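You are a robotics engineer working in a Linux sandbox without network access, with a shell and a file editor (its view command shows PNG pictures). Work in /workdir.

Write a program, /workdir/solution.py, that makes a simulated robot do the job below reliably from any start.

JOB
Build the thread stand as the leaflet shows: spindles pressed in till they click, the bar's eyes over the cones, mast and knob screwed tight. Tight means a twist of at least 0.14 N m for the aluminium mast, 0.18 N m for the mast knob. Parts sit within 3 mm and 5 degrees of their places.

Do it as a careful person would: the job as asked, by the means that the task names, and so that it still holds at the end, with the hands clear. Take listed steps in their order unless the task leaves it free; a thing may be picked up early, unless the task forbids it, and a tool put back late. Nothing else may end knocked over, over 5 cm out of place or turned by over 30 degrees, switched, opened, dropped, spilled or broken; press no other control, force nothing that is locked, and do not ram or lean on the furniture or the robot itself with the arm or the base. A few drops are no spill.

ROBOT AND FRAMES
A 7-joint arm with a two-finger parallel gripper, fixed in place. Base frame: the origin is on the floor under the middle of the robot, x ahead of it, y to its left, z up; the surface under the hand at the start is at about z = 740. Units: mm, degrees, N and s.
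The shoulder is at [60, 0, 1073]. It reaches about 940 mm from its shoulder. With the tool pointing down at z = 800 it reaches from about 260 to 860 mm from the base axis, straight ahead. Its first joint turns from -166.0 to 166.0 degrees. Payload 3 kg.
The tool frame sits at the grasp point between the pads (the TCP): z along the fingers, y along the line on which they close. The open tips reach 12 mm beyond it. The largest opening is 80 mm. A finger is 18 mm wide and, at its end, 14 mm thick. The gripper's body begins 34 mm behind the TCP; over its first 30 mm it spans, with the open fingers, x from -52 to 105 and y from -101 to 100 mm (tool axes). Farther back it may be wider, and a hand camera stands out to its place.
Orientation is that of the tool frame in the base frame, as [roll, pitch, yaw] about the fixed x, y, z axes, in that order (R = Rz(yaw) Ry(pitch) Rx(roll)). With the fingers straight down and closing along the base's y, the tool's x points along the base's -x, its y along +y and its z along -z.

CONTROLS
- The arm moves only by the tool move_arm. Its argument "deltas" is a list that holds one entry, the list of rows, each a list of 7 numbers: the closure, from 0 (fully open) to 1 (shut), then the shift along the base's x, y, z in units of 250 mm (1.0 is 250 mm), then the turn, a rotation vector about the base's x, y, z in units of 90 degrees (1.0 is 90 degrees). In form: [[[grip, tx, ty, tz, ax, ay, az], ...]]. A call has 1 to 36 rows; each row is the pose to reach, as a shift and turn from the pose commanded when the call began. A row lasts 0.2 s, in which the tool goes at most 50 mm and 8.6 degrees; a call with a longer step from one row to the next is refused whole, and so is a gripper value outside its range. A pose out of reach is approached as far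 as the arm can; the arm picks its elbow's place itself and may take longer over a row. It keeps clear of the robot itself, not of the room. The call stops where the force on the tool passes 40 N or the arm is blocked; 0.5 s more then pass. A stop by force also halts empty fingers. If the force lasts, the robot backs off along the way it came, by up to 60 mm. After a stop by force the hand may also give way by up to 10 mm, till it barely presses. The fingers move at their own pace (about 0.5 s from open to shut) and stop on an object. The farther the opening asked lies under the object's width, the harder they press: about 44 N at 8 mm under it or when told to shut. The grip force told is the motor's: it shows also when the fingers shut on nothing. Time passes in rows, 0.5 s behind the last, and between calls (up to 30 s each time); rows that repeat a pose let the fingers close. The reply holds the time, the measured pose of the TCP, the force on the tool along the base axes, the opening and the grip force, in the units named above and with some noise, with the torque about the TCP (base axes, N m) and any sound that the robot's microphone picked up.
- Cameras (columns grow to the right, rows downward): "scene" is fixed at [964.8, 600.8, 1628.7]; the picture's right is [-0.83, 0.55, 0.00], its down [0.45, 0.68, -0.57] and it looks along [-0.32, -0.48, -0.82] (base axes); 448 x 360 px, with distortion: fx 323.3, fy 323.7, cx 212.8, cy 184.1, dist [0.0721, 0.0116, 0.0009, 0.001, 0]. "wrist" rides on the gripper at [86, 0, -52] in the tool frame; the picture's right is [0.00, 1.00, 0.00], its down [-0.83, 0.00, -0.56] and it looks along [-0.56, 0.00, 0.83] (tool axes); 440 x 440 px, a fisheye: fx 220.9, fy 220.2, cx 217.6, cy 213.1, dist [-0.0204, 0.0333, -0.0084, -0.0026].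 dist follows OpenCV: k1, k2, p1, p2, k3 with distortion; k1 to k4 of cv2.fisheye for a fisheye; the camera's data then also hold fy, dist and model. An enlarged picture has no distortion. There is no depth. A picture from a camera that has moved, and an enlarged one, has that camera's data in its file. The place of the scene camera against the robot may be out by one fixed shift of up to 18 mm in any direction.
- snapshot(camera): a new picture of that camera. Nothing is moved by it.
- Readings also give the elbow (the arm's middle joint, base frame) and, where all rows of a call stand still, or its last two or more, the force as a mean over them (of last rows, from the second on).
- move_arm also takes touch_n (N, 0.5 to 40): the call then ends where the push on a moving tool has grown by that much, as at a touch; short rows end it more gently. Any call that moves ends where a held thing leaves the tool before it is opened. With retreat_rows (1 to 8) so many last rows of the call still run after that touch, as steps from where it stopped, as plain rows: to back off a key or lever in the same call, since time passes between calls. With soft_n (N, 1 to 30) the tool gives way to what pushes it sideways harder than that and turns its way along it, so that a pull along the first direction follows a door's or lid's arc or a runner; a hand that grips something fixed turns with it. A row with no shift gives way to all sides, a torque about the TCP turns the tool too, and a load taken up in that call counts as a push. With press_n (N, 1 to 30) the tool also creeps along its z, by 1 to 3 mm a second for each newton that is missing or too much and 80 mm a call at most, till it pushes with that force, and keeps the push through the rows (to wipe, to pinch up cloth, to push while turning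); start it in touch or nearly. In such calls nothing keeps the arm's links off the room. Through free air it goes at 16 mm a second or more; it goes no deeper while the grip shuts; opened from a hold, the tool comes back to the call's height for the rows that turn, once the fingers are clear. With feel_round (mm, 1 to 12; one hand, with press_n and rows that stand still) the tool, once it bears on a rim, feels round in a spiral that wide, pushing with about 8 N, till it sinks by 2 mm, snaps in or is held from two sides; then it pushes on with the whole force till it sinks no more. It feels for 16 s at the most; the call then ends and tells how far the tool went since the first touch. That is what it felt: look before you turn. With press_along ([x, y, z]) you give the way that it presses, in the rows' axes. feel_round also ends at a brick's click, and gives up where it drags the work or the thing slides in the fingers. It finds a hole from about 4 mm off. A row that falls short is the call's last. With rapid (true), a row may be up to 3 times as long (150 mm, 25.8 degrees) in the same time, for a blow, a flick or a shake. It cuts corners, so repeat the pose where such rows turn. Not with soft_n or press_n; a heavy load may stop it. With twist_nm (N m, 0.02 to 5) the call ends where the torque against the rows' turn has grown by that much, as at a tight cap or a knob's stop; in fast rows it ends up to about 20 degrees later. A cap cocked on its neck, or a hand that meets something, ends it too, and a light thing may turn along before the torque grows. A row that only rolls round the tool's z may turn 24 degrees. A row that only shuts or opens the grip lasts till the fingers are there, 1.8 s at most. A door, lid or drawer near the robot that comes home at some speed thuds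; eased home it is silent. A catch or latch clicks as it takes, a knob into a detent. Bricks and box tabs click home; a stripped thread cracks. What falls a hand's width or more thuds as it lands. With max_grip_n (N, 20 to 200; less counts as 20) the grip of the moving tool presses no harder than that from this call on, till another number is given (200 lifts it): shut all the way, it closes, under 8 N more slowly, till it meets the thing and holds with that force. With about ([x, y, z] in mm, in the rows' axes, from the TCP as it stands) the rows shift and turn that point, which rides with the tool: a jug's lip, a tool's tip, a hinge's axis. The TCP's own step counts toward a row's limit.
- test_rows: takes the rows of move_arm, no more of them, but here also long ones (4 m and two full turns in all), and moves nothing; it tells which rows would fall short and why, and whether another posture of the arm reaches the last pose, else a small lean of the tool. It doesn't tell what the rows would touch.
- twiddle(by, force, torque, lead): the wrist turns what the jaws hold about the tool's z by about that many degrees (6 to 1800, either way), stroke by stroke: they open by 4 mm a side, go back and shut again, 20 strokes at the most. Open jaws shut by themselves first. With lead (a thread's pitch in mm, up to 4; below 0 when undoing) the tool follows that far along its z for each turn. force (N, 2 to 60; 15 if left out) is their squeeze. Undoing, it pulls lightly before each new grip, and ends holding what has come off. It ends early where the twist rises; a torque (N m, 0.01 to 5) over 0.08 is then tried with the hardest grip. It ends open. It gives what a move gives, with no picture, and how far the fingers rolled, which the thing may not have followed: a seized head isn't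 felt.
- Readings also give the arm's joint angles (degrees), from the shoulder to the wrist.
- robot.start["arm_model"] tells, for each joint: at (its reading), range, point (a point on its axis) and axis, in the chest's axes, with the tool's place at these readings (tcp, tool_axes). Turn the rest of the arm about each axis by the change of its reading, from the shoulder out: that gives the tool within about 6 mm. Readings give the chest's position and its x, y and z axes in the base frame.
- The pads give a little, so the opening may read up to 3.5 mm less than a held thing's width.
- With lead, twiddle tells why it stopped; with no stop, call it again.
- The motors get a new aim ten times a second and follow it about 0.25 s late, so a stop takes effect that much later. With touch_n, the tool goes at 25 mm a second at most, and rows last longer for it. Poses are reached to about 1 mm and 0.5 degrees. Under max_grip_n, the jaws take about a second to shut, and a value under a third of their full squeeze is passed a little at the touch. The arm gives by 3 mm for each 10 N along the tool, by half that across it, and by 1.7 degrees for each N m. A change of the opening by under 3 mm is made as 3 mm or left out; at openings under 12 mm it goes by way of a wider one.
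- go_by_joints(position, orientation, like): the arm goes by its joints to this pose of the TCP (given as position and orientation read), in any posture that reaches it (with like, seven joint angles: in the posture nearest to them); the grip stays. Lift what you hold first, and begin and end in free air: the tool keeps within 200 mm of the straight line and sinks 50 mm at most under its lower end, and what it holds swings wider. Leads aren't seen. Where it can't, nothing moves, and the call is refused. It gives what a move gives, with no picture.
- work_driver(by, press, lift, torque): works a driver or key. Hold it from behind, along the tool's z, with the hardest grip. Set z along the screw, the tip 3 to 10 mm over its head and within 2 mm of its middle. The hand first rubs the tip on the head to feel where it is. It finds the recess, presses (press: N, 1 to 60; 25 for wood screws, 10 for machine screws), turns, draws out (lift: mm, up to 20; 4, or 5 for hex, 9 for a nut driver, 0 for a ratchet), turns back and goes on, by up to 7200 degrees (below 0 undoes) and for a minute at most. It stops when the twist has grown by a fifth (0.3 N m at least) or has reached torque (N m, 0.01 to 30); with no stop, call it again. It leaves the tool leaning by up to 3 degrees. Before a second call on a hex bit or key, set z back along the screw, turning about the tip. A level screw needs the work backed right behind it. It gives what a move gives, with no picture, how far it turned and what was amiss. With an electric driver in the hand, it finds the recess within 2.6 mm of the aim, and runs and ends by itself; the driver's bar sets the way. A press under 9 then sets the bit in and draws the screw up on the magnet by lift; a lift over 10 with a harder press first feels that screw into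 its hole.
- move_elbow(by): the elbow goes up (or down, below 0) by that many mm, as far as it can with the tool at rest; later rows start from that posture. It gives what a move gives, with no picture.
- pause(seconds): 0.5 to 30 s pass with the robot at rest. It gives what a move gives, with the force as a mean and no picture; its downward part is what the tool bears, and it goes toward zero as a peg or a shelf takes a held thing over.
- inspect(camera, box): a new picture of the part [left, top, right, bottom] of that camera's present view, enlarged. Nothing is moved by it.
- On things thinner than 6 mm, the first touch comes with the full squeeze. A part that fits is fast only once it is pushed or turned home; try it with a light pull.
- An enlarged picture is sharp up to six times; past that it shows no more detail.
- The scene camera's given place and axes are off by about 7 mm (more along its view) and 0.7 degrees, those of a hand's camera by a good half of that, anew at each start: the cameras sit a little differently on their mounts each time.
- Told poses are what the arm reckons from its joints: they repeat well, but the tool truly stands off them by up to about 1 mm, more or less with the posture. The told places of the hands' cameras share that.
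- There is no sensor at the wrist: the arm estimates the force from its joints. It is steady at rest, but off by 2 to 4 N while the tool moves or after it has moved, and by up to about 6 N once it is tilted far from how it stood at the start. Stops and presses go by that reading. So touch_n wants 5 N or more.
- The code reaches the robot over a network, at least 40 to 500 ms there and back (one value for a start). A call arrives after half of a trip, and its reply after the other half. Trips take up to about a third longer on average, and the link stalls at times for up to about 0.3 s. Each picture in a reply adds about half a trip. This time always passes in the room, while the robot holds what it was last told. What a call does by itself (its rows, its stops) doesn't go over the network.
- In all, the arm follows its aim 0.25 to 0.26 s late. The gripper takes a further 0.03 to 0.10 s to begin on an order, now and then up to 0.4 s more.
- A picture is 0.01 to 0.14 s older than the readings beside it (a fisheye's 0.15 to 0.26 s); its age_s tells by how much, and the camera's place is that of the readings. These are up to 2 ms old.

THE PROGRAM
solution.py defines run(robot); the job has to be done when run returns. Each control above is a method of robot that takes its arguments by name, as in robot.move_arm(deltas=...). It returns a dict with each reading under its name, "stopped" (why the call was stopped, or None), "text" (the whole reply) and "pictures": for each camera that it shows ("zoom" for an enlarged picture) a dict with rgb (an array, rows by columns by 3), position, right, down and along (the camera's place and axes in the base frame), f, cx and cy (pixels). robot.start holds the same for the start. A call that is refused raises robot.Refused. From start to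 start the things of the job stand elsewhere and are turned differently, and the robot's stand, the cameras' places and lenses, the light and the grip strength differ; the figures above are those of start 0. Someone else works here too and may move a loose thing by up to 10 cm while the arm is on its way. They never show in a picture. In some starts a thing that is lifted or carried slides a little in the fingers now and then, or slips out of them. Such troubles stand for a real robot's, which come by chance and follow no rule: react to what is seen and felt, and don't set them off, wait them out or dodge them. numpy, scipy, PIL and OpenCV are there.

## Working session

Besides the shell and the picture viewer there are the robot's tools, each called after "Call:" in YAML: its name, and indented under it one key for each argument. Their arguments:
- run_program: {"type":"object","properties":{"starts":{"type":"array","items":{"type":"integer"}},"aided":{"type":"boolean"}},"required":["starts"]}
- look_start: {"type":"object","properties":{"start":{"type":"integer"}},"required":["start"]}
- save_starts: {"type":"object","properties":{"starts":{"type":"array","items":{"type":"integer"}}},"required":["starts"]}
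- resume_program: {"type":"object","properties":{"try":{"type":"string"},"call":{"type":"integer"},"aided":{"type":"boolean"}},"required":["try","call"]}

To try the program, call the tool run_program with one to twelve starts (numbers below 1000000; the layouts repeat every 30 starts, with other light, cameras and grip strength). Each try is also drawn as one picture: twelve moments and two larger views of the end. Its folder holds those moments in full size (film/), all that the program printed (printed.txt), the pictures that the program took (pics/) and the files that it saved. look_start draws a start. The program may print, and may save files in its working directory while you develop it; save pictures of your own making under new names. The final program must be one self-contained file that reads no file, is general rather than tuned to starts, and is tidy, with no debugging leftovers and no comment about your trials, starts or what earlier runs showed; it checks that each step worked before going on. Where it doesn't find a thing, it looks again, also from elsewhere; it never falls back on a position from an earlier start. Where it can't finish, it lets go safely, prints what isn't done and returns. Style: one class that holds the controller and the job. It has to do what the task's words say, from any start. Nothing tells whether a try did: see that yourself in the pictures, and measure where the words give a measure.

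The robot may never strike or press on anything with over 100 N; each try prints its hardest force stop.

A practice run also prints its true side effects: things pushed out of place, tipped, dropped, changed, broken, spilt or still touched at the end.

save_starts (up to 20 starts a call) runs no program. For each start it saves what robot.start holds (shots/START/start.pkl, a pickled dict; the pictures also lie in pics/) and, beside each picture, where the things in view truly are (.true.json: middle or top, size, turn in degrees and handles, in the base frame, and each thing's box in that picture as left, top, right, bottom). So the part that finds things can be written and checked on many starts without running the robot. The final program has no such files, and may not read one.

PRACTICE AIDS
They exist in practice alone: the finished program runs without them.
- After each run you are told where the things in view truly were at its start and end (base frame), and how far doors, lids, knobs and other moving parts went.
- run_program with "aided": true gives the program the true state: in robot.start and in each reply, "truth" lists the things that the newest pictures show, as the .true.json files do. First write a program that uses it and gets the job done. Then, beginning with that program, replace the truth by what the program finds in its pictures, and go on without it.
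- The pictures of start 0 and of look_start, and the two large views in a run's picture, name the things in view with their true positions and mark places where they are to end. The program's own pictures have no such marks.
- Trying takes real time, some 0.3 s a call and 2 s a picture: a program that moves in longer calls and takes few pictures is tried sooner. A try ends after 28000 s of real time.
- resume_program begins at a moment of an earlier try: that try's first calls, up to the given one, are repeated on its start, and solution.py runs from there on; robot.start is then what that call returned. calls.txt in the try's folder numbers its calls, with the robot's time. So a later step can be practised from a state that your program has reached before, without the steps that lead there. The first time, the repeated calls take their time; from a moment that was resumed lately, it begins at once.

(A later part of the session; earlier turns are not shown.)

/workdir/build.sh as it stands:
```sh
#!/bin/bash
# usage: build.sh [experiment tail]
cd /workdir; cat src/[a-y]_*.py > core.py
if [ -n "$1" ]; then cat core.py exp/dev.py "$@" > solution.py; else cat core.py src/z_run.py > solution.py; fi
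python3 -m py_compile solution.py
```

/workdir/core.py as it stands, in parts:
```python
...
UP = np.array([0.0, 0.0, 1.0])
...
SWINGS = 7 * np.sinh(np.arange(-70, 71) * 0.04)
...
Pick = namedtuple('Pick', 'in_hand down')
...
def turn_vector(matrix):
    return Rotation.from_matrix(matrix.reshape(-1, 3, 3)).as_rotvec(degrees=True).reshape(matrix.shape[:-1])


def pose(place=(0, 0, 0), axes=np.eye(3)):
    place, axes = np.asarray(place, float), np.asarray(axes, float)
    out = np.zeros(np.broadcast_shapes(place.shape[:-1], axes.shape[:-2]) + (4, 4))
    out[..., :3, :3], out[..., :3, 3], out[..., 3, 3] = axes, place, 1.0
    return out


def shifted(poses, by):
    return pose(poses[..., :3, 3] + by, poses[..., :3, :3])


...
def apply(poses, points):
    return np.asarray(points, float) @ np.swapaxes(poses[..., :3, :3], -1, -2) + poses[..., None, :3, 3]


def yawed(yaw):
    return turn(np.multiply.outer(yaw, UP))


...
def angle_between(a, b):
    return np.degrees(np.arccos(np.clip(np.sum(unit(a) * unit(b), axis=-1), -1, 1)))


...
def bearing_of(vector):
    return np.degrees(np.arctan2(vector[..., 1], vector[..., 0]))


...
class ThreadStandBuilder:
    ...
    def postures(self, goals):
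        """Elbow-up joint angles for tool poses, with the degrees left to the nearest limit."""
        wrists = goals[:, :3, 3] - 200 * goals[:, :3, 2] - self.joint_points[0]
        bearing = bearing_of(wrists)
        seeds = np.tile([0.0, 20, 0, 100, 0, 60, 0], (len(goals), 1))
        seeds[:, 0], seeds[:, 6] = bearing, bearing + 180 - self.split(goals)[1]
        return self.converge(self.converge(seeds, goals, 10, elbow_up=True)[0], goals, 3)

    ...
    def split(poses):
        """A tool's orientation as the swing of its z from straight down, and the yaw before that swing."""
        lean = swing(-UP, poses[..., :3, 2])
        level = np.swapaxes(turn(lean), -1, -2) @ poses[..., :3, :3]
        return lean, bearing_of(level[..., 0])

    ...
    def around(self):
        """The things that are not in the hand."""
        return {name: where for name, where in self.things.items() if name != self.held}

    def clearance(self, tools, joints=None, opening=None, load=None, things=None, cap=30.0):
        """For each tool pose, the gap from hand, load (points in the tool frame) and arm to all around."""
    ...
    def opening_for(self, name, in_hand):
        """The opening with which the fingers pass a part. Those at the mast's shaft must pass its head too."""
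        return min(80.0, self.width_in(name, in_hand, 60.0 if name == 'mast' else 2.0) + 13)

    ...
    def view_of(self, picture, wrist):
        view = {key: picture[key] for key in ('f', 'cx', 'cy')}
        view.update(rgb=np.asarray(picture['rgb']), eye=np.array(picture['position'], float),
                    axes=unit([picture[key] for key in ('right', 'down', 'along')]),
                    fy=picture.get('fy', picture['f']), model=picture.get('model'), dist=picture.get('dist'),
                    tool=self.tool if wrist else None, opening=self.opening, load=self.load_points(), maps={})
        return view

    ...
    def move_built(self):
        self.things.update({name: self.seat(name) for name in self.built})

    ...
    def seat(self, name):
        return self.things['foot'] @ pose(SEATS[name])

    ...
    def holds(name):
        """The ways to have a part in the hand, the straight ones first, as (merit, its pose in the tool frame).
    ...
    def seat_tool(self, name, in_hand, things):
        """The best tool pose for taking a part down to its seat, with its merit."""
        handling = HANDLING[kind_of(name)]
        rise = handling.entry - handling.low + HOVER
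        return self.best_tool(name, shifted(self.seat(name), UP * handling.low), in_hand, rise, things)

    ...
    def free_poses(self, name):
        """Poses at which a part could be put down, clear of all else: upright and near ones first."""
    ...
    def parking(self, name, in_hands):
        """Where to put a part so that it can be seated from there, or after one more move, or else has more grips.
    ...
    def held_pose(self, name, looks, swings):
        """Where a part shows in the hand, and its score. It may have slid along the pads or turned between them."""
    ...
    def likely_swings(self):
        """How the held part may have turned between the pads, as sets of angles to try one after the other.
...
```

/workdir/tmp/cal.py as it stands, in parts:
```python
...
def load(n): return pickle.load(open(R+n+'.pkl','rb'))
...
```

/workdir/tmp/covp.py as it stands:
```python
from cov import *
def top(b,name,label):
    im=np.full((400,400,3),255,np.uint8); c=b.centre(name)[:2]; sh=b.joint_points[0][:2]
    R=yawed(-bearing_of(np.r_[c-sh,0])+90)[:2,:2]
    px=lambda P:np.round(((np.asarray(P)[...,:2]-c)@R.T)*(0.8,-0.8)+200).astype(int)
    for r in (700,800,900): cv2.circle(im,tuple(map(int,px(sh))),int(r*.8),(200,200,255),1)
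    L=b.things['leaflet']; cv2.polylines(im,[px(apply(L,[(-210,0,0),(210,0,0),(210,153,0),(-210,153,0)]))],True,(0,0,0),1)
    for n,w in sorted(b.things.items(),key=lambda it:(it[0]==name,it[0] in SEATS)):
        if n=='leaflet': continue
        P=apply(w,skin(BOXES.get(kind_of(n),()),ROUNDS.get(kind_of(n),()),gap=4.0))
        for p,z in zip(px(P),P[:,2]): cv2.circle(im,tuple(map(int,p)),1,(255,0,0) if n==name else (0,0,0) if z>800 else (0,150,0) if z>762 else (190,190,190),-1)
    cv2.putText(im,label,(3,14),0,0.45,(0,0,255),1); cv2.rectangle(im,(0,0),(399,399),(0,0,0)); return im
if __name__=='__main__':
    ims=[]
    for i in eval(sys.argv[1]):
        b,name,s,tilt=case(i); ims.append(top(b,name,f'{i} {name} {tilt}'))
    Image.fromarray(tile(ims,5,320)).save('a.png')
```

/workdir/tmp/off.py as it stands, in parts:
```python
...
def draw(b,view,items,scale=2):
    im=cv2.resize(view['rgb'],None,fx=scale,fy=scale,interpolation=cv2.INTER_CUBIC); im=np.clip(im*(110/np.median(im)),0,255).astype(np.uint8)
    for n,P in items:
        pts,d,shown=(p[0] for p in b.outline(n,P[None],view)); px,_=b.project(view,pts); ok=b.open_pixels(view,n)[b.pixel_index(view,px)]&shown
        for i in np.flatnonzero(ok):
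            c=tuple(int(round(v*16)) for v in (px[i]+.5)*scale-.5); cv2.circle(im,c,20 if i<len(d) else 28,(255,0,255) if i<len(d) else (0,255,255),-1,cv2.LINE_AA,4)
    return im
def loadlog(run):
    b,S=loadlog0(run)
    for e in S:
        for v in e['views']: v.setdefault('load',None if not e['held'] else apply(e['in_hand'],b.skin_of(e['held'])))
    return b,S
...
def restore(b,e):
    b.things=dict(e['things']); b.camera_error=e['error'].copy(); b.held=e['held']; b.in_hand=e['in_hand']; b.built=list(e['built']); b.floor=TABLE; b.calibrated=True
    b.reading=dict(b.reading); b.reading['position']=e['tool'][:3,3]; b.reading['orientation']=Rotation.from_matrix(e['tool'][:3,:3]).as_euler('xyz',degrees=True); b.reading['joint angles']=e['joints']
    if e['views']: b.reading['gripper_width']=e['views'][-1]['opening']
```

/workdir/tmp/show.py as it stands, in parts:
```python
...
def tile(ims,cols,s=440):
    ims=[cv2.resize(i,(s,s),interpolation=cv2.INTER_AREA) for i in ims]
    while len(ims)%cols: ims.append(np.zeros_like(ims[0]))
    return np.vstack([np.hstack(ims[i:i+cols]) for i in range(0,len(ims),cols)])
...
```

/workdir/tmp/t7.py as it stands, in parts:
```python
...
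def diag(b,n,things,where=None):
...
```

View /workdir/tmp/a.png

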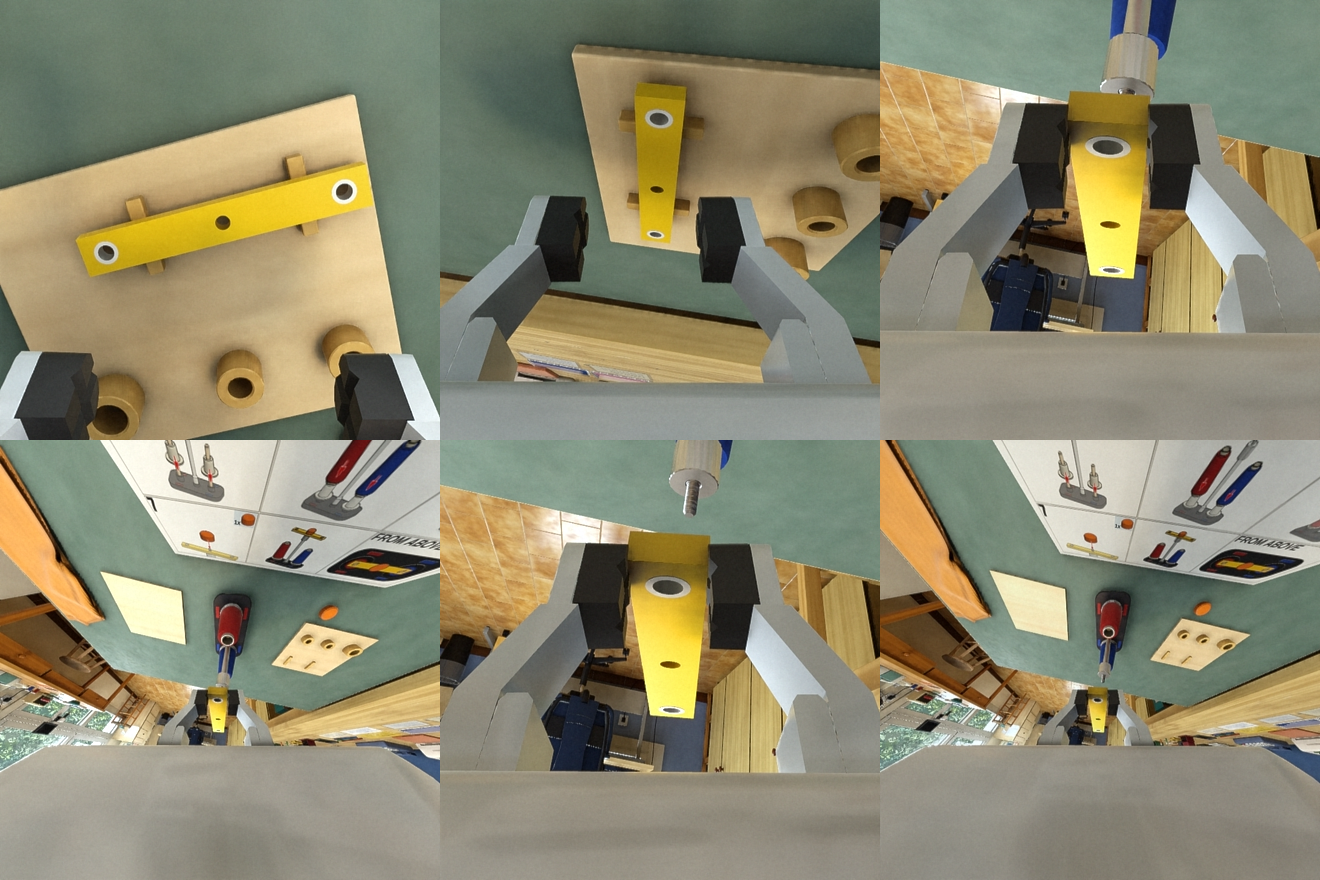

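```bash
cd /workdir; ./build.sh exp/job.py; sed -n 1,260p src/d_match.py
```

```text
    # ------------------------------------------------------------------ matching shapes to pictures

    def middle(self, name):
        return np.mean(self.bounds(kind_of(name)), axis=0)

    def slack(self, name):
        """How freely a thing's pose is fitted. Till the camera is calibrated, any thing's height is in doubt."""
        return FREE_SLACK if name in SEATS else FLAT_SLACK + np.array([0, 0, 4 * (not self.calibrated), 0, 0, 0])

    def look_of(self, name, thin=1):
        """A thing's edges and colour spots; for a turned part, as seen from 60 angles off its axis."""
        kind = kind_of(name)
        if (name, thin) not in self.looks:
            if kind in TURNED:
                angles = np.radians(np.arange(1.5, 180, 3))
                eyes = self.middle(name) + 260 * np.c_[np.sin(angles), 0 * angles, np.cos(angles)]
                looks = [turned_look(kind, eye) for eye in eyes]
            else:
                looks = [flat_look(kind)]
            edges = np.array([edge[::thin] for edge, _ in looks])
            spots = np.array([[point for point, _ in spot] for _, spot in looks], float)
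            points = np.concatenate([edges[..., :3], spots], axis=1)
            shown = np.ones(points.shape[:2], bool)
            if kind in TURNED:
                shown = ~self.hidden(points, eyes[:, None], [(kind, np.eye(4))], depth=0.4)
            colours = [list(COLOURS).index(colour or name.split()[0]) for _, colour in looks[0][1]]
            self.looks[name, thin] = points, edges[..., 3:], shown, np.array(colours)
        return self.looks[name, thin]

    def outline(self, name, poses, view, thin=1):
        """For each pose: the edge points and spots in the base frame, the edges' directions, and what shows."""
        points, directions, shown, _ = self.look_of(name, thin)
        eye = apply(np.linalg.inv(poses), [view['eye']])[:, 0] - self.middle(name)
        side, facing = np.zeros(len(poses), int), True
        if name == 'bar':
            half = np.ptp(self.bounds(name), axis=0) / 2
            facing = (np.trunc(1.001 * (points - self.middle(name)) / half) * eye[:, None] > half).any(axis=-1)
        elif kind_of(name) in TURNED:
            side = np.minimum(angle_between(eye, UP) // 3, 59).astype(int)
            poses = poses @ pose(axes=yawed(bearing_of(eye)))
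        return apply(poses, points[side]), directions[side] @ np.swapaxes(poses[:, :3, :3], 1, 2), shown[side] & facing

    def open_pixels(self, view, name=None):
        """Where the picture shows neither the hand nor, unless they are sought, its load or the leaflet."""
        in_hand = name is not None and name == self.held
        leaflet = None if in_hand or name == 'leaflet' else self.things.get('leaflet')
        key = 'open', in_hand, leaflet is not None and leaflet.tobytes()
        if key not in view['maps']:
            mask = np.zeros(view['rgb'].shape[:2], np.uint8)
            mask[3:-3, 3:-3] = 1
            shapes = []
            if view['tool'] is not None:
                fingers = [skin([box], gap=30.0) + (0, view['opening'] / 2, 0) for box in FINGER_BOXES]
                palm = [skin([(-20, 20, y, y + 20, -55, -35.5)], gap=30.0) for y in range(-100, 100, 20)]
                load = [] if in_hand or view['load'] is None else [view['load']]
                shapes = [apply(view['tool'], shape) for shape in fingers + [f * (1, -1, 1) for f in fingers] + palm + load]
                if view['model']:
                    rows, columns = np.indices(mask.shape)
                    mask[np.hypot(columns - view['cx'], rows - view['cy']) > 1.12 * view['f']] = 0
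            if leaflet is not None:
                shapes += [apply(leaflet, [(x + dx, p * LEAFLET_LEAN, p * LEAFLET_TOP) for dx in (0, 60) for p in (q, q + 0.25)])
                           for x in np.arange(-LEAFLET_HALF, LEAFLET_HALF, 60) for q in np.arange(0, 1, 0.25)]
            for shape in shapes:
                hull = cv2.convexHull(np.round(self.project(view, shape)[0]).astype(np.int32))
                cv2.fillConvexPoly(mask, hull, 0)
            view['maps'][key] = cv2.erode(mask, np.ones((5, 5), np.uint8)).astype(bool)
        return view['maps'][key]

    def in_sight(self, view, name, points, at):
        """Which points of a thing, at these pixels, are hidden by neither the hand nor the leaflet."""
        seen = self.open_pixels(view, name)[at]
        if 'leaflet' in self.things:
            leaflet = self.things['leaflet']
            face = leaflet[:3, :3] @ (0, -LEAFLET_TOP, LEAFLET_LEAN)
            before = ((points - leaflet[:3, 3]) @ face) * ((view['eye'] - leaflet[:3, 3]) @ face) > 0
            seen = seen | before & self.open_pixels(view, 'leaflet')[at]
        return seen

    @staticmethod
    def shades(view):
        """The picture at a common brightness."""
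        if 'shades' not in view['maps']:
            image = cv2.GaussianBlur(view['rgb'].astype(np.float32), (0, 0), 0.8)
            view['maps']['shades'] = image / (np.median(image) + 30)
        return view['maps']['shades']

    def colour_map(self, view):
        """How well each pixel agrees with each of the colours, from 0 to 1."""
        if 'colours' not in view['maps']:
            logs = np.log(cv2.GaussianBlur(view['rgb'].astype(np.float32), (0, 0), 0.7) + 8)
            light = logs.mean(axis=2)
            light = light - np.median(light[self.open_pixels(view, 'leaflet')])
            values = np.dstack([logs[..., 0] - logs[..., 1], logs[..., 2] - logs[..., 1], light])
            maps = [np.minimum(values - limits[0::2], limits[1::2] - values) / (0.06, 0.1, 0.3)
                    for limits in np.array(list(COLOURS.values()))]
            view['maps']['colours'] = np.clip(np.min(maps, axis=3) + 0.7, 0, 1).astype(np.float32)
        return view['maps']['colours']

    def edge_map(self, view, blur):
        """Edges as complex numbers that point at twice the angle of their normals, spread by `blur` pixels."""
        blur = 2 ** (np.round(2 * np.log2(max(blur, 1.0))) / 2)
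        if blur not in view['maps']:
            image = self.shades(view)
            across, down = (cv2.Sobel(image, cv2.CV_32F, *order) / 8 for order in ((1, 0), (0, 1)))
            field = np.dstack([(across ** 2 - down ** 2).sum(axis=2), 2 * (across * down).sum(axis=2)])
            field /= cv2.dilate(np.linalg.norm(field, axis=2), np.ones((5, 5), np.uint8))[..., None] + 0.02 ** 2
            field = cv2.GaussianBlur(field, (0, 0), blur) * np.hypot(1, blur / 1.1)
            field = field[..., 0] + 1j * field[..., 1]
            view['maps'][blur] = field / np.maximum(1, np.abs(field))
        return view['maps'][blur]

    @staticmethod
    def pixel_index(view, pixels):
        limits = np.array(view['rgb'].shape[1::-1]) - 1
        columns, rows = np.moveaxis(np.clip(pixels + 0.5, 0, limits).astype(int), -1, 0)
        return rows, columns

    def evidence(self, name, poses, view, blur, thin=1, covered=None):
        """What a view says for a thing at each of these poses.

        Per edge point: how well it lies on an edge (within `blur` mm), the angle that it spans, its distance, whether
        the thing shows it and whether the view does. Then the sum of the spots' colour matches, and their number.
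        """
        points, directions, shown = self.outline(name, poses, view, thin)
        count = directions.shape[1]
        pixels, distance = self.project(view, points)
        along = (self.project(view, points[:, :count] + directions)[0] - pixels[:, :count]) @ (1, 1j)
        length = np.abs(along) + 1e-9
        rows, columns = self.pixel_index(view, pixels)
        seen = shown & self.in_sight(view, name, points, (rows, columns))
        if covered is not None:
            seen &= ~covered
        field = self.edge_map(view, blur * view['f'] / np.median(distance))[rows[:, :count], columns[:, :count]]
        spots = self.colour_map(view)[self.look_of(name, thin)[3], rows[:, count:], columns[:, count:]]
        return (-(field * np.conj(along / length) ** 2).real, length / view['f'], distance[:, :count], shown[:, :count],
                seen[:, :count], (spots * seen[:, count:]).sum(axis=1), seen[:, count:].sum(axis=1))

    def covers(self, name, poses, views):
        """For each view and pose, which of a thing's points lie behind other things."""
        return [self.hidden(self.outline(name, poses, view)[0], view['eye'], self.bodies(name, 'leaflet')) for view in views]

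    def score(self, name, poses, views, blur=0.6, thin=1, covers=None):
        """How well a thing at each of these poses explains the views' edges and colours, from 0 to 1."""
        if covers is None:
            covers = self.covers(name, poses, views) if len(poses) == 1 and thin == 1 else [None] * len(views)
        sums = np.zeros((5, len(poses)))
        for view, covered in zip(views, covers):
            edges, span, distance, shown, seen, *spots = self.evidence(name, poses, view, blur, thin, covered)
            length = span * distance
            sums += [(edges * length * seen).sum(axis=1), (length * seen).sum(axis=1), *spots,
                     (length * shown).sum(axis=1) / len(views)]
        least = sums[4] * (0.3 if len(views) == 1 else 0.9)
        off_colour = 0.85 * (1 - sums[2] / np.maximum(sums[3], 1))
        return np.maximum(sums[0], 0) / np.maximum(sums[1], least) * (1 - off_colour)

    def held_support(self, name, in_hands, looks, blur):
        """For a part at each pose in the hand: the support for its rings and for its flanks, and how much of each shows.

        Each look is a list of like views from different places; an edge counts as far as all of them show it.
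        """
        flank = np.abs(self.look_of(name)[1][..., 2]).max(axis=0) > 0.5
        sums = 0
        for views in looks:
            evidence = [self.evidence(name, view['tool'] @ in_hands, view, blur) for view in views]
            _, span, distance, _, seen, _, _ = evidence[-1]
            span = span * seen * np.sqrt(distance / 100)
            edges = np.min([edges for edges, *_ in evidence], axis=0)
            sums = sums + np.array([(edges - 0.1) * span, span]) @ np.c_[~flank, flank]
        return sums

    def nudged(self, name, poses, by, frame=None):
        """Poses shifted by by[:3] and turned by by[3:], about the thing's middle or in the given frame."""
        if frame is None:
            frame = pose(apply(poses, [self.middle(name)])[..., 0, :])
        shift, twist = (np.einsum('...ij,...j->...i', frame[..., :3, :3], part) for part in (by[..., :3], by[..., 3:]))
        if kind_of(name) in TURNED:
            twist = twist - poses[..., :3, 2] * np.sum(twist * poses[..., :3, 2], axis=-1, keepdims=True)
        return pose(frame[..., :3, 3] + shift, turn(twist)) @ shifted(poses, -frame[..., :3, 3])

    def climb(self, name, poses, views, slack, frame=None, blur=3.0, tries=50):
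        """Improves each pose by random steps that shrink; slack gives their first size."""
        random = np.random.default_rng(0)
        covers = [np.repeat(covered, tries, axis=0) for covered in self.covers(name, poses, views)]
        for size in (1, 1, 0.7, 0.7, 0.5, 0.35, 0.25, 0.15):
            steps = random.normal(size=(len(poses), tries, 6)) * slack * size * random.uniform(0.2, 1, (len(poses), tries, 1))
            steps[:, 0] = 0
            trials = self.nudged(name, poses[:, None], steps, frame)
            scores = self.score(name, trials.reshape(-1, 4, 4), views, blur * size, covers=covers).reshape(len(poses), tries)
            poses = trials[np.arange(len(poses)), scores.argmax(axis=1)]
        return poses[np.argsort(-scores.max(axis=1))]

    def edge_matches(self, name, where, view, reach):
        """Pairs a thing's edge points with the picture's nearest clear edges, up to `reach` mm away."""
        points, directions, shown = (part[0] for part in self.outline(name, where[None], view))
        points, shown = points[:len(directions)], shown[:len(directions)]
        pixels, distance = self.project(view, points)
        along = self.project(view, points + directions)[0] - pixels
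        weight = np.linalg.norm(along, axis=1) * distance / view['f']
        keep = shown & (weight > 0.15) & self.in_sight(view, name, points, self.pixel_index(view, pixels))
        others = self.bodies(name, 'leaflet') + ([] if kind_of(name) in TURNED else [(kind_of(name), where)])
        keep[keep] = ~self.hidden(points[keep], self.true_camera(view)[0], others)
        if not keep.any():
            return None
        pixels, normals, scale = pixels[keep], unit(along[keep, ::-1] * (1, -1)), view['f'] / np.median(distance)
        span = max(1.5, reach * scale)
        offsets = np.arange(-np.ceil(span) - 2, np.ceil(span) + 2.1, 0.5)
        profile = 0
        for aside in (-1.2, 0, 1.2):
            at = (pixels + aside * unit(along[keep]))[:, None] + offsets[:, None] * normals[:, None]
            profile = profile + cv2.remap(self.shades(view), at.astype(np.float32), None, cv2.INTER_LINEAR,
                                          borderMode=cv2.BORDER_REPLICATE) / 3
        slope, offsets = np.linalg.norm(profile[:, 2:] - profile[:, :-2], axis=2), offsets[2:-2]
        before, slope, after = slope[:, :-2], slope[:, 1:-1], slope[:, 2:]
        clear = slope / (slope + 0.04) * (slope >= before) * (slope > after) * (slope > 0.008)
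        best = np.arange(len(pixels)), (clear * np.exp(-(offsets / span) ** 2)).argmax(axis=1)
        offset = offsets[best[1]] + 0.25 * (after - before)[best] / np.maximum((2 * slope - before - after)[best], 1e-6)
        return (apply(np.linalg.inv(where), points[keep]), pixels + np.clip(offset, -span - 2, span + 2)[:, None] * normals,
                normals / (0.5 + 0.1 * scale), clear[best] * weight[keep])

    def fit(self, name, where, views, slack, frame=None, reach=2.0, seen_at=None):
        """Least-squares fit of a pose to the views' edges.

        Given the pose at which each view alone shows the thing, the camera's mounting is fitted too.
        """
        calibrate = seen_at is not None
        spread = np.r_[slack, [5.0] * 3 + [0.6] * 3 if calibrate else [0.0] * 6]
        free = np.flatnonzero(spread)
        known, x = np.r_[np.zeros(6), self.camera_error * (not calibrate)], np.zeros(len(free))
        if calibrate:
            x[-6:] = self.camera_error / spread[6:]

        def unpack(x):
            values = known.copy()
            values[free] += x * spread[free]
            return self.nudged(name, where, values[:6], frame), values[6:]

        def misses(x, matches):
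            moved, error = unpack(x)
            return np.concatenate([np.sum((self.project(view, apply(moved, points), error)[0] - pixels) * normals, axis=1)
                                   for view, (points, pixels, normals, _) in matches])
        for part in (1, 1, 0.6, 0.4, 0.3):
            moved, self.camera_error = unpack(x)
            matches = [(view, self.edge_matches(name, seen, view, reach * part))
                       for view, seen in zip(views, seen_at or [moved] * len(views))]
            matches = [match for match in matches if match[1] is not None]
            if not matches:
                break
            trust = np.concatenate([match[3] for _, match in matches])
            for tolerance in (30, 10, 3) if seen_at else (1.5 * reach * part,) * 3:
                miss = misses(x, matches)
                slopes = np.array([misses(x + step, matches) - miss for step in 0.001 * np.eye(len(x))]) / 0.001
                weighted = slopes * trust / (1 + (miss / tolerance) ** 2)
                x = x - np.linalg.solve(weighted @ slopes.T + np.eye(len(x)), weighted @ miss + x)
            seen_at = None
        moved, self.camera_error = unpack(x)
        return moved

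    def search(self, name, views):
        """The pose within reach that best explains the views, and its score. Places that have changed come first."""
```

Call:
run_program:
  starts: [126]
  aided: true

```text
start 126: the program ran to its end; ended at 1064 s after 401 calls; force stops 0; side effects: none; picture: runs/057_start126/film.png
truly, at the start (base frame, mm): oblong iron foot middle [509.0, 565.0, 757.0], turned 57.0 degrees; cone holder middle [699.0, 266.0, 762.0], turned 168.0 degrees; red thread cone middle [600.0, 307.0, 792.0], turned -40.0 degrees; cone holder middle [672.0, 370.0, 764.0], turned -27.0 degrees; blue thread cone middle [507.0, 409.0, 762.0], turned -94.0 degrees; thread guide bar middle [363.0, 790.0, 760.0], turned 135.0 degrees; wooden spindle middle [332.0, 694.0, 800.0], turned 135.0 degrees; wooden spindle middle [289.0, 736.0, 800.0], turned 135.0 degrees; aluminium mast middle [238.0, 787.0, 844.0], turned 135.0 degrees; mast knob middle [283.0, 642.0, 748.0], turned 67.0 degrees; thread stand leaflet middle [292.0, 428.0, 873.0], turned 139.0 degrees
truly, at the end (base frame, mm): oblong iron foot middle [509.0, 565.0, 757.0], turned 57.0 degrees; cone holder middle [477.0, 517.0, 786.0], turned -89.0 degrees; red thread cone middle [477.0, 518.0, 825.0], turned -142.0 degrees; cone holder middle [541.0, 614.0, 786.0], turned -41.0 degrees; blue thread cone middle [541.0, 614.0, 825.0], turned -133.0 degrees; thread guide bar middle [508.0, 565.0, 941.0], turned 58.0 degrees; wooden spindle middle [477.0, 517.0, 809.0], turned 119.0 degrees; aluminium mast middle [509.0, 565.0, 858.0], turned 114.0 degrees; mast knob middle [509.0, 565.0, 953.0], turned 58.0 degrees; thread stand leaflet middle [292.0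, 428.0, 873.0], turned 139.0 degrees
the red cone has been moved. | The thread stand is built.
```

```bash
cd /workdir; grep -n 'bar' runs/057_start126/full.txt | grep -v '  #' | cut -c1-220 | tail -14; for i in 353 362 363 364 366 367; do cat runs/056_start126/pics/${i}_zoom.json; echo; done; cat exp/res.py | head -5
```

```text
485:[756s cpu 159] lower bar [472.61 510.51 954.53] (array([ 4.72, -6.49,  0.  ]), np.float64(-122.22494218230393)) foot at [509.7  567.23 757.5 ] tilt 0.0 yaw 56.7 err [0.7  2.23 0.5 ] true yaw 57.0
492:[769s cpu 159] refine bar True [0.73] at [509.32 566.84 941.89] tilt 0.0 yaw 57.6 err [0.32 0.84 0.89] true yaw 58.0
495:[774s cpu 160] refine bar True [0.73, 0.74] at [509.45 567.07 941.24] tilt 0.0 yaw 57.5 err [0.45 1.07 0.24] true yaw 58.0
496:[774s cpu 160] off_seat bar (np.float64(0.3816680389351196), np.float64(0.00011459665254114654), np.float64(0.8397790869895232))
534:[948s cpu 165] refine bar True [0.75] at [508.78 566.06 941.46] tilt 0.0 yaw 117.8 err [-0.22  1.06  0.46] true yaw 118.0
537:[953s cpu 166] refine bar True [0.74, 0.7] at [508.7  565.94 941.28] tilt 0.0 yaw 117.9 err [-0.3   0.94  0.28] true yaw 118.0
538:[953s cpu 166] off_seat bar (np.float64(0.7842452597117274), np.float64(0.00011459665254114654), np.float64(61.161481585415345))
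539:[953s cpu 166] take bar point [-48.  -0.  14.] tilt 0.0 tool [486.25 608.36 951.28] lean (array([ 0.,  0., -0.]), np.float64(-62.11935911718124))
554:[979s cpu 166] refine bar True [0.72] at [508.21 566.34 941.98] tilt 0.0 yaw 56.3 err [0.21 1.34 0.98] true yaw 56.0
558:[985s cpu 167] refine bar True [0.68, 0.69] at [508.25 566.63 940.69] tilt 0.0 yaw 56.2 err [ 0.25  1.63 -0.31] true yaw 56.0
559:[985s cpu 167] off_seat bar (np.float64(0.5083558155030714), np.float64(0.00011459347208369784), np.float64(-0.4942296403136055))
587:[1051s cpu 170] refine bar True [0.71] at [508.23 566.72 941.66] tilt 0.0 yaw 58.3 err [0.23 1.72 0.66] true yaw 58.0
590:[1055s cpu 170] refine bar True [0.68, 0.64] at [508.46 566.59 941.23] tilt 0.0 yaw 58.4 err [0.46 1.59 0.23] true yaw 58.0
591:[1055s cpu 170] off_seat bar (np.float64(0.31137548586279507), np.float64(0.00011459347208369784), np.float64(1.7054505407871972))
{"position": [474.2, 671.1, 853.5], "right": [-0.6992, -0.7017, -0.1367], "down": [-0.5611, 0.4201, 0.7133], "along": [-0.4431, 0.5755, -0.6875], "f": 339.9, "cx": 209.9, "cy": 98.3, "age_s": 0.252}
{"position": [409.5, 438.8, 1026.5], "right": [-0.8103, 0.5699, -0.1365], "down": [0.319, 0.6244, 0.713], "along": [0.4915, 0.5343, -0.6878], "f": 515.4, "cx": 157.9, "cy": 387.3, "age_s": 0.252}
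{"position": [409.3, 439.0, 1026.4], "right": [-0.8105, 0.5696, -0.1367], "down": [0.3188, 0.6248, 0.7127], "along": [0.4913, 0.5341, -0.688], "f": 418.4, "cx": 237.7, "cy": -17.2, "age_s": 0.247}
{"position": [409.3, 439.0, 1026.4], "right": [-0.8105, 0.5696, -0.1367], "down": [0.3189, 0.6248, 0.7127], "along": [0.4913, 0.5341, -0.6881], "f": 102.6, "cx": 219.8, "cy": 219.8, "age_s": 0.237}
{"position": [409.5, 439.1, 1052.3], "right": [-0.8105, 0.5697, -0.1365], "down": [0.319, 0.6247, 0.7127], "along": [0.4913, 0.5341, -0.688], "f": 418.4, "cx": 237.7, "cy": -17.2, "age_s": 0.248}
{"position": [409.5, 439.1, 1052.3], "right": [-0.8105, 0.5697, -0.1365], "down": [0.319, 0.6247, 0.7127], "along": [0.4913, 0.5341, -0.688], "f": 102.6, "cx": 219.8, "cy": 219.8, "age_s": 0.238}


def resumed(robot, run, n, cls=None):
    """A Job restored from a run's log as it was at its last record before call n."""
    import glob
```

```bash
cd /workdir/tmp; grep -n 'take bar\|check_hold bar' -B2 ../runs/057_start126/full.txt | grep -v '  #' | cut -c1-220; cat > r126.py <<'E'
from st import *
import json
b,S=loadlog('057_start126')
e=[e for e in S if e['what']=='hold' and e['name']=='bar'][0]; restore(b,e); b.picked=Pick(*e['picked']); b.misses=0
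b.overviews=[x for x in S if x['what']=='survey'][-1]['views']; b.first_overviews=[x for x in S if x['what']=='survey'][0]['views']
L=b.lenses['wrist']; cam_in_tool=np.linalg.inv(L['tool'])@pose(L['eye'],L['axes'].T)
def pic(run,i,opening):
    j=json.load(open(f'/workdir/runs/{run}/pics/{i}_zoom.json')); j['rgb']=np.array(Image.open(f'/workdir/runs/{run}/pics/{i}_zoom.png').convert('RGB'))
    ax=Rotation.from_matrix(np.array([j[k] for k in('right','down','along')]).T).as_matrix()
    tool=pose(j['position'],ax)@np.linalg.inv(cam_in_tool)
    b.reading=dict(b.reading,position=tool[:3,3],orientation=Rotation.from_matrix(tool[:3,:3]).as_euler('xyz',degrees=True),gripper_width=opening)
    b.reading['joint angles']=b.postures(tool[None])[0][0]; b.aim=b.tool
    return b.view_of(j,True)
if __name__=='__main__':
    print('057 picked',np.linalg.inv(b.picked.in_hand)[:3,3],turn_vector(b.picked.in_hand[:3,:3]@np.diag([1,-1,-1.])),b.picked.down,b.opening)
    op=b.opening
    V={i:pic('056_start126',i,op) for i in (353,363,364,366,367)}
    for i,v in V.items(): print(i,v['tool'][:3,3],b.split(v['tool']))
    for m,ih in b.holds('bar'):
        w=V[363]['tool']@ih
        if angle_between(w[:3,2],UP)<1.5: print(m,np.linalg.inv(ih)[:3,3],w[:3,3],bearing_of(w[:3,0]))
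E
python3 r126.py
```

```text
453-[722s cpu 152] refine bar True [0.68, 0.75] at [363.1  791.16 760.39] tilt 0.0 yaw 135.2 err [0.1  1.16 0.39] true yaw 135.0
454:[722s cpu 154] take bar point [68.   -1.6  15.39] tilt 14.4 tool [410.18 742.07 771.78] lean (array([14.08,  2.98, -0.  ]), np.float64(-44.00746582654752))
--
476-       seen 0.17 2 141 [0.54 1.92 1.32] [ 5.11 -4.45  0.02]
477:[753s cpu 158] check_hold bar shift [0.54 1.92 1.32] turn [ 5.11 -4.45  0.02] score 0.36 at [ 508.98  567.76 1011.62] tilt 6.4 yaw -123.8 err [-0.02  0.76  0.62] true yaw 57.0
--
483-       seen 0.28 1 141 [0.46 1.9  1.67] [ 4.88 -4.48  0.  ]
484:[756s cpu 159] check_hold bar shift [ 0. -0.  0.] turn [ 0. -0. -0.] score 0.37 at [509.32 568.   983.86] tilt 0.3 yaw -123.4 err [ 0.32  1.   -0.14] true yaw 57.0
--
537-[953s cpu 166] refine bar True [0.74, 0.7] at [508.7  565.94 941.28] tilt 0.0 yaw 117.9 err [-0.3   0.94  0.28] true yaw 118.0
538-[953s cpu 166] off_seat bar (np.float64(0.7842452597117274), np.float64(0.00011459665254114654), np.float64(61.161481585415345))
539:[953s cpu 166] take bar point [-48.  -0.  14.] tilt 0.0 tool [486.25 608.36 951.28] lean (array([ 0.,  0., -0.]), np.float64(-62.11935911718124))
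057 picked [68.16 -1.69 16.06] [-7.97 11.98  0.84] [0.2  0.14 0.97] 19.0
353 [410.17 741.29 821.37] (array([13.92,  2.92, -0.  ]), np.float64(-43.98387046465575))
363 [467.56 514.02 994.2 ] (array([  5.21, -13.19,   0.  ]), np.float64(-124.18494201968815))
364 [467.56 514.02 994.19] (array([  5.21, -13.19,   0.  ]), np.float64(-124.18671254866791))
366 [ 467.76  514.12 1020.1 ] (array([  5.21, -13.19,   0.  ]), np.float64(-124.19281516946755))
367 [ 467.76  514.12 1020.1 ] (array([  5.21, -13.19,   0.  ]), np.float64(-124.19281516946755))
-16.0 [ 0.   -1.32 13.41] [468.6  513.23 980.79] -125.03345117382781
-18.0 [-0.   -1.53 14.89] [468.76 513.11 979.31] -125.03345117382781
-20.0 [24.   -1.32 13.41] [482.38 532.89 980.71] -125.03345117382781
-22.0 [-24.    -1.32  13.41] [454.82 493.58 980.87] -125.03345117382781
-24.0 [48.   -1.39 13.9 ] [496.21 552.5  980.13] -125.03345117382781
-26.0 [-48.    -1.39  13.9 ] [441.1  473.89 980.46] -125.03345117382781
-28.0 [68.   -1.6  15.39] [507.86 568.75 978.57] -125.03345117382781
-30.0 [-68.    -1.6   15.39] [429.78 457.39 979.05] -125.03345117382781
```

```bash
cd /workdir/tmp; cat > r126b.py <<'E'
from r126 import *
op=b.opening
V={i:pic('056_start126',i,op) for i in (363,364,366,367)}
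foot=b.things['foot']; b.things['foot']=pose((508.6,568.5,740),yawed(55.0)); b.move_built()
b.in_hand=b.picked.in_hand; b.things['bar']=b.tool@b.in_hand
print(len(b.likely_swings()))
ih,sc=b.held_pose('bar',[[V[363],V[366]],[V[364],V[367]]],SWINGS)
a=ih@np.linalg.inv(b.picked.in_hand); w=b.tool@ih
print(sc,a[:3,3],turn_vector(a[:3,:3]),'centre',apply(w,[(0,0,4)]),angle_between(w[:3,2],UP))
print('seat_tool',b.seat_tool('bar',ih,b.around()))
for nm,i in (('picked',b.picked.in_hand),('seen',ih)):
  for where in [shifted(b.seat('bar'),0*UP)]:
    tools = where @ pose(axes=yawed(np.array([0,180.]))) @ np.linalg.inv(i)
    for h in (0,6,21,42):
        r=shifted(tools,h*UP); j,room=b.postures(r)
        print(nm,h,room,b.clearance(r,j,b.opening_for('bar',i),things=b.around(),cap=10.),b.opening_for('bar',i))
print('parking',b.parking('bar',[ih]))
print(len(list(b.free_poses('bar'))))
Image.fromarray(tile([draw(b,V[366],[('bar',V[366]['tool']@i)]) for i in (b.picked.in_hand,ih)],2,800)).save('a.png')
E
python3 r126b.py
```

```text
1
0.26783833035039395 [0.48 1.71 1.23] [ 4.36 -3.36 -0.06] centre [[ 508.19  569.41 1010.56]] 5.306400803655209
seat_tool (np.float64(44.960457571737294), array([[ -0.55,  -0.82,   0.14, 469.63],
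       [ -0.82,   0.56,   0.09, 512.97],
       [ -0.15,  -0.06,  -0.99, 954.46],
       [  0.  ,   0.  ,   0.  ,   1.  ]]))
picked 0 [-90.    61.84] [-23.91  10.  ] 33.91874618251194
picked 6 [-90.    62.01] [-21.34  10.  ] 33.91874618251194
picked 21 [-90.    62.49] [-14.97  10.  ] 33.91874618251194
picked 42 [-90.    63.35] [-6.1 10. ] 33.91874618251194
seen 0 [-90.    64.78] [-22.83  10.  ] 34.77615440992719
seen 6 [-90.    64.98] [-20.22  10.  ] 34.77615440992719
seen 21 [-90.    65.56] [-13.71  10.  ] 34.77615440992719
seen 42 [-90.    66.54] [-4.68 10.  ] 34.77615440992719
parking [0, array([[ -0.97,   0.18,   0.14, 583.59],
       [  0.17,   0.98,  -0.09, 451.04],
       [ -0.15,  -0.06,  -0.99, 765.46],
       [  0.  ,   0.  ,   0.  ,   1.  ]])]
64
```

View /workdir/tmp/a.png

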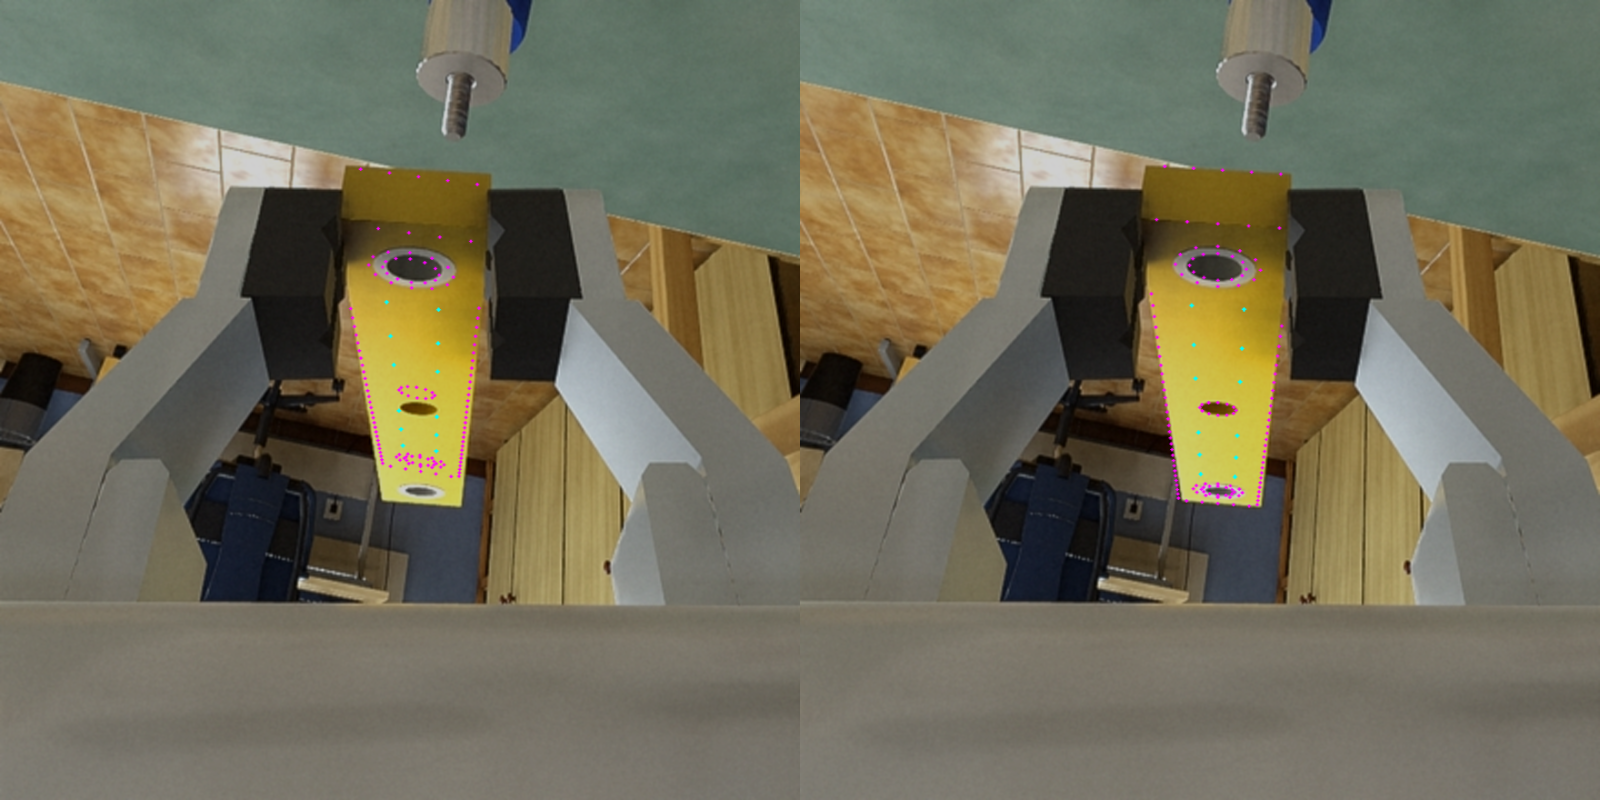

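```bash
cd /workdir/tmp; cat > r126c.py <<'E'
from r126 import *
op=b.opening
V={i:pic('056_start126',i,op) for i in (363,364,366,367)}
b.things['foot']=pose((508.6,568.5,740),yawed(55.0)); b.move_built()
P0=b.picked; E0=b.camera_error.copy(); rng=np.random.default_rng(int(sys.argv[1]))
print(E0)
for k in range(int(sys.argv[2])):
    b.camera_error=E0+rng.normal(size=6)*[.4,.4,.4,.08,.08,.08]
    for v in V.values(): v['maps']={}
    b.picked=Pick(shifted(P0.in_hand,rng.normal(size=3)*(.5,0,.5)),P0.down)
    b.in_hand=b.picked.in_hand; b.things['bar']=b.tool@b.in_hand
    ih,sc=b.held_pose('bar',[[V[363],V[366]],[V[364],V[367]]],SWINGS)
    a=ih@np.linalg.inv(b.picked.in_hand); w=b.tool@ih
    print(k,round(sc,2),a[:3,3],turn_vector(a[:3,:3]),'centre',apply(w,[(0,0,4)])[0],'seat',b.seat_tool('bar',ih,b.around()) is not None,flush=True)
E
python3 r126c.py 1 20 > o1.txt & python3 r126c.py 2 20 > o2.txt; wait; cat o1.txt o2.txt
```

```text
[ 0.01  2.36 -3.08  0.16  0.13 -0.18]
0 0.26 [0.52 2.32 1.65] [ 4.78 -3.34 -0.02] centre [ 508.15  569.87 1009.98] seat True
1 0.26 [0.49 1.9  1.39] [ 4.31 -3.33 -0.05] centre [ 507.85  569.28 1010.4 ] seat True
2 0.26 [0.68 1.68 2.29] [ 4.83 -3.4  -0.03] centre [ 509.21  570.3  1010.03] seat True
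3 0.25 [0.16 1.8  0.04] [ 4.72 -3.27 -0.04] centre [ 507.74  568.7  1011.12] seat True
4 0.27 [0.36 1.15 1.05] [ 4.23 -3.41 -0.06] centre [ 508.63  569.25 1010.94] seat True
5 0.26 [0.53 1.86 1.76] [ 5.03 -3.34 -0.01] centre [ 508.56  569.62 1010.4 ] seat True
6 0.26 [0.65 1.5  1.99] [ 4.68 -3.47 -0.02] centre [ 508.4   569.09 1010.43] seat True
7 0.27 [0.33 1.79 0.85] [ 3.59 -3.19 -0.11] centre [ 507.72  569.61 1010.78] seat True
8 0.26 [0.34 2.04 0.72] [ 3.84 -3.34 -0.09] centre [ 507.84  569.89 1010.61] seat True
9 0.27 [0.35 1.13 0.8 ] [ 4.37 -3.34 -0.06] centre [ 508.72  569.17 1010.84] seat True
10 0.26 [0.66 2.02 2.18] [ 3.62 -3.29 -0.06] centre [ 507.63  569.69 1010.12] seat True
11 0.27 [0.65 1.39 2.26] [ 4.78 -3.27 -0.03] centre [ 508.42  568.83 1010.18] seat True
12 0.25 [0.54 1.87 1.77] [ 5.27 -3.46  0.01] centre [ 508.38  569.23 1010.55] seat True
13 0.25 [0.49 1.66 1.56] [ 4.38 -3.41 -0.03] centre [ 508.01  569.1  1010.71] seat True
14 0.27 [0.35 1.9  0.79] [ 4.39 -3.35 -0.07] centre [ 508.09  569.75 1011.11] seat True
15 0.25 [0.16 1.82 0.03] [ 4.46 -3.29 -0.05] centre [ 507.66  568.99 1011.54] seat True
16 0.25 [0.49 1.75 1.49] [ 4.44 -3.28 -0.03] centre [ 507.89  569.01 1010.61] seat True
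17 0.26 [0.5  1.98 1.67] [ 3.93 -3.25 -0.06] centre [ 507.9   569.66 1010.04] seat True
18 0.27 [0.63 1.77 1.85] [ 4.44 -3.22 -0.06] centre [ 508.4   569.57 1009.87] seat True
19 0.27 [0.5  1.8  1.28] [ 3.78 -3.4  -0.08] centre [ 508.41  570.17 1010.02] seat True
[ 0.01  2.36 -3.08  0.16  0.13 -0.18]
0 0.26 [0.5  1.77 1.47] [ 4.83 -3.27 -0.03] centre [ 508.51  569.44 1010.17] seat True
1 0.27 [0.47 1.99 1.11] [ 4.2  -3.38 -0.07] centre [ 507.81  569.63 1010.95] seat True
2 0.27 [0.49 1.43 1.12] [ 4.58 -3.45 -0.06] centre [ 509.05  569.71 1009.99] seat True
3 0.24 [ 0.15  1.44 -0.01] [ 6.16 -3.18  0.05] centre [ 508.87  568.59 1011.63] seat True
4 0.26 [0.5  2.   1.37] [ 5.02 -3.39 -0.03] centre [ 508.33  569.69 1010.84] seat True
5 0.27 [0.68 1.8  2.13] [ 4.66 -3.43 -0.04] centre [ 508.9   569.95 1009.36] seat True
6 0.27 [0.62 2.13 1.84] [ 3.95 -3.31 -0.07] centre [ 507.57  569.42 1009.79] seat True
7 0.27 [0.33 1.97 0.44] [ 4.63 -3.54 -0.06] centre [ 507.93  569.56 1011.54] seat True
8 0.28 [0.35 1.79 0.89] [ 4.64 -3.35 -0.06] centre [ 508.08  569.31 1011.  ] seat True
9 0.27 [0.47 2.   1.19] [ 3.53 -3.28 -0.1 ] centre [ 507.47  569.68 1010.77] seat True
10 0.26 [0.67 1.62 2.08] [ 4.5  -3.48 -0.03] centre [ 508.42  569.41 1010.25] seat True
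11 0.25 [0.26 1.12 0.41] [ 4.83 -3.07 -0.04] centre [ 508.09  567.97 1011.09] seat True
12 0.27 [0.65 1.51 2.16] [ 3.59 -3.34 -0.07] centre [ 507.83  569.02 1009.9 ] seat True
13 0.26 [0.53 2.24 1.72] [ 4.61 -3.37 -0.03] centre [ 507.66  569.32 1010.27] seat True
14 0.25 [ 0.16  1.85 -0.03] [ 5.41 -3.24  0.01] centre [ 508.13  568.81 1011.37] seat True
15 0.26 [0.34 2.5  0.69] [ 3.94 -3.38 -0.09] centre [ 507.34  569.99 1010.79] seat True
16 0.26 [0.49 1.83 1.35] [ 5.08 -3.38 -0.03] centre [ 508.6   569.82 1011.12] seat True
17 0.27 [0.5  1.78 1.52] [ 4.93 -3.26 -0.03] centre [ 508.31  569.29 1010.61] seat True
18 0.26 [0.48 1.05 1.63] [ 5.19 -3.27  0.  ] centre [ 508.82  568.5  1010.63] seat True
19 0.26 [0.33 1.87 0.49] [ 3.62 -3.33 -0.1 ] centre [ 507.84  569.77 1010.63] seat True
```

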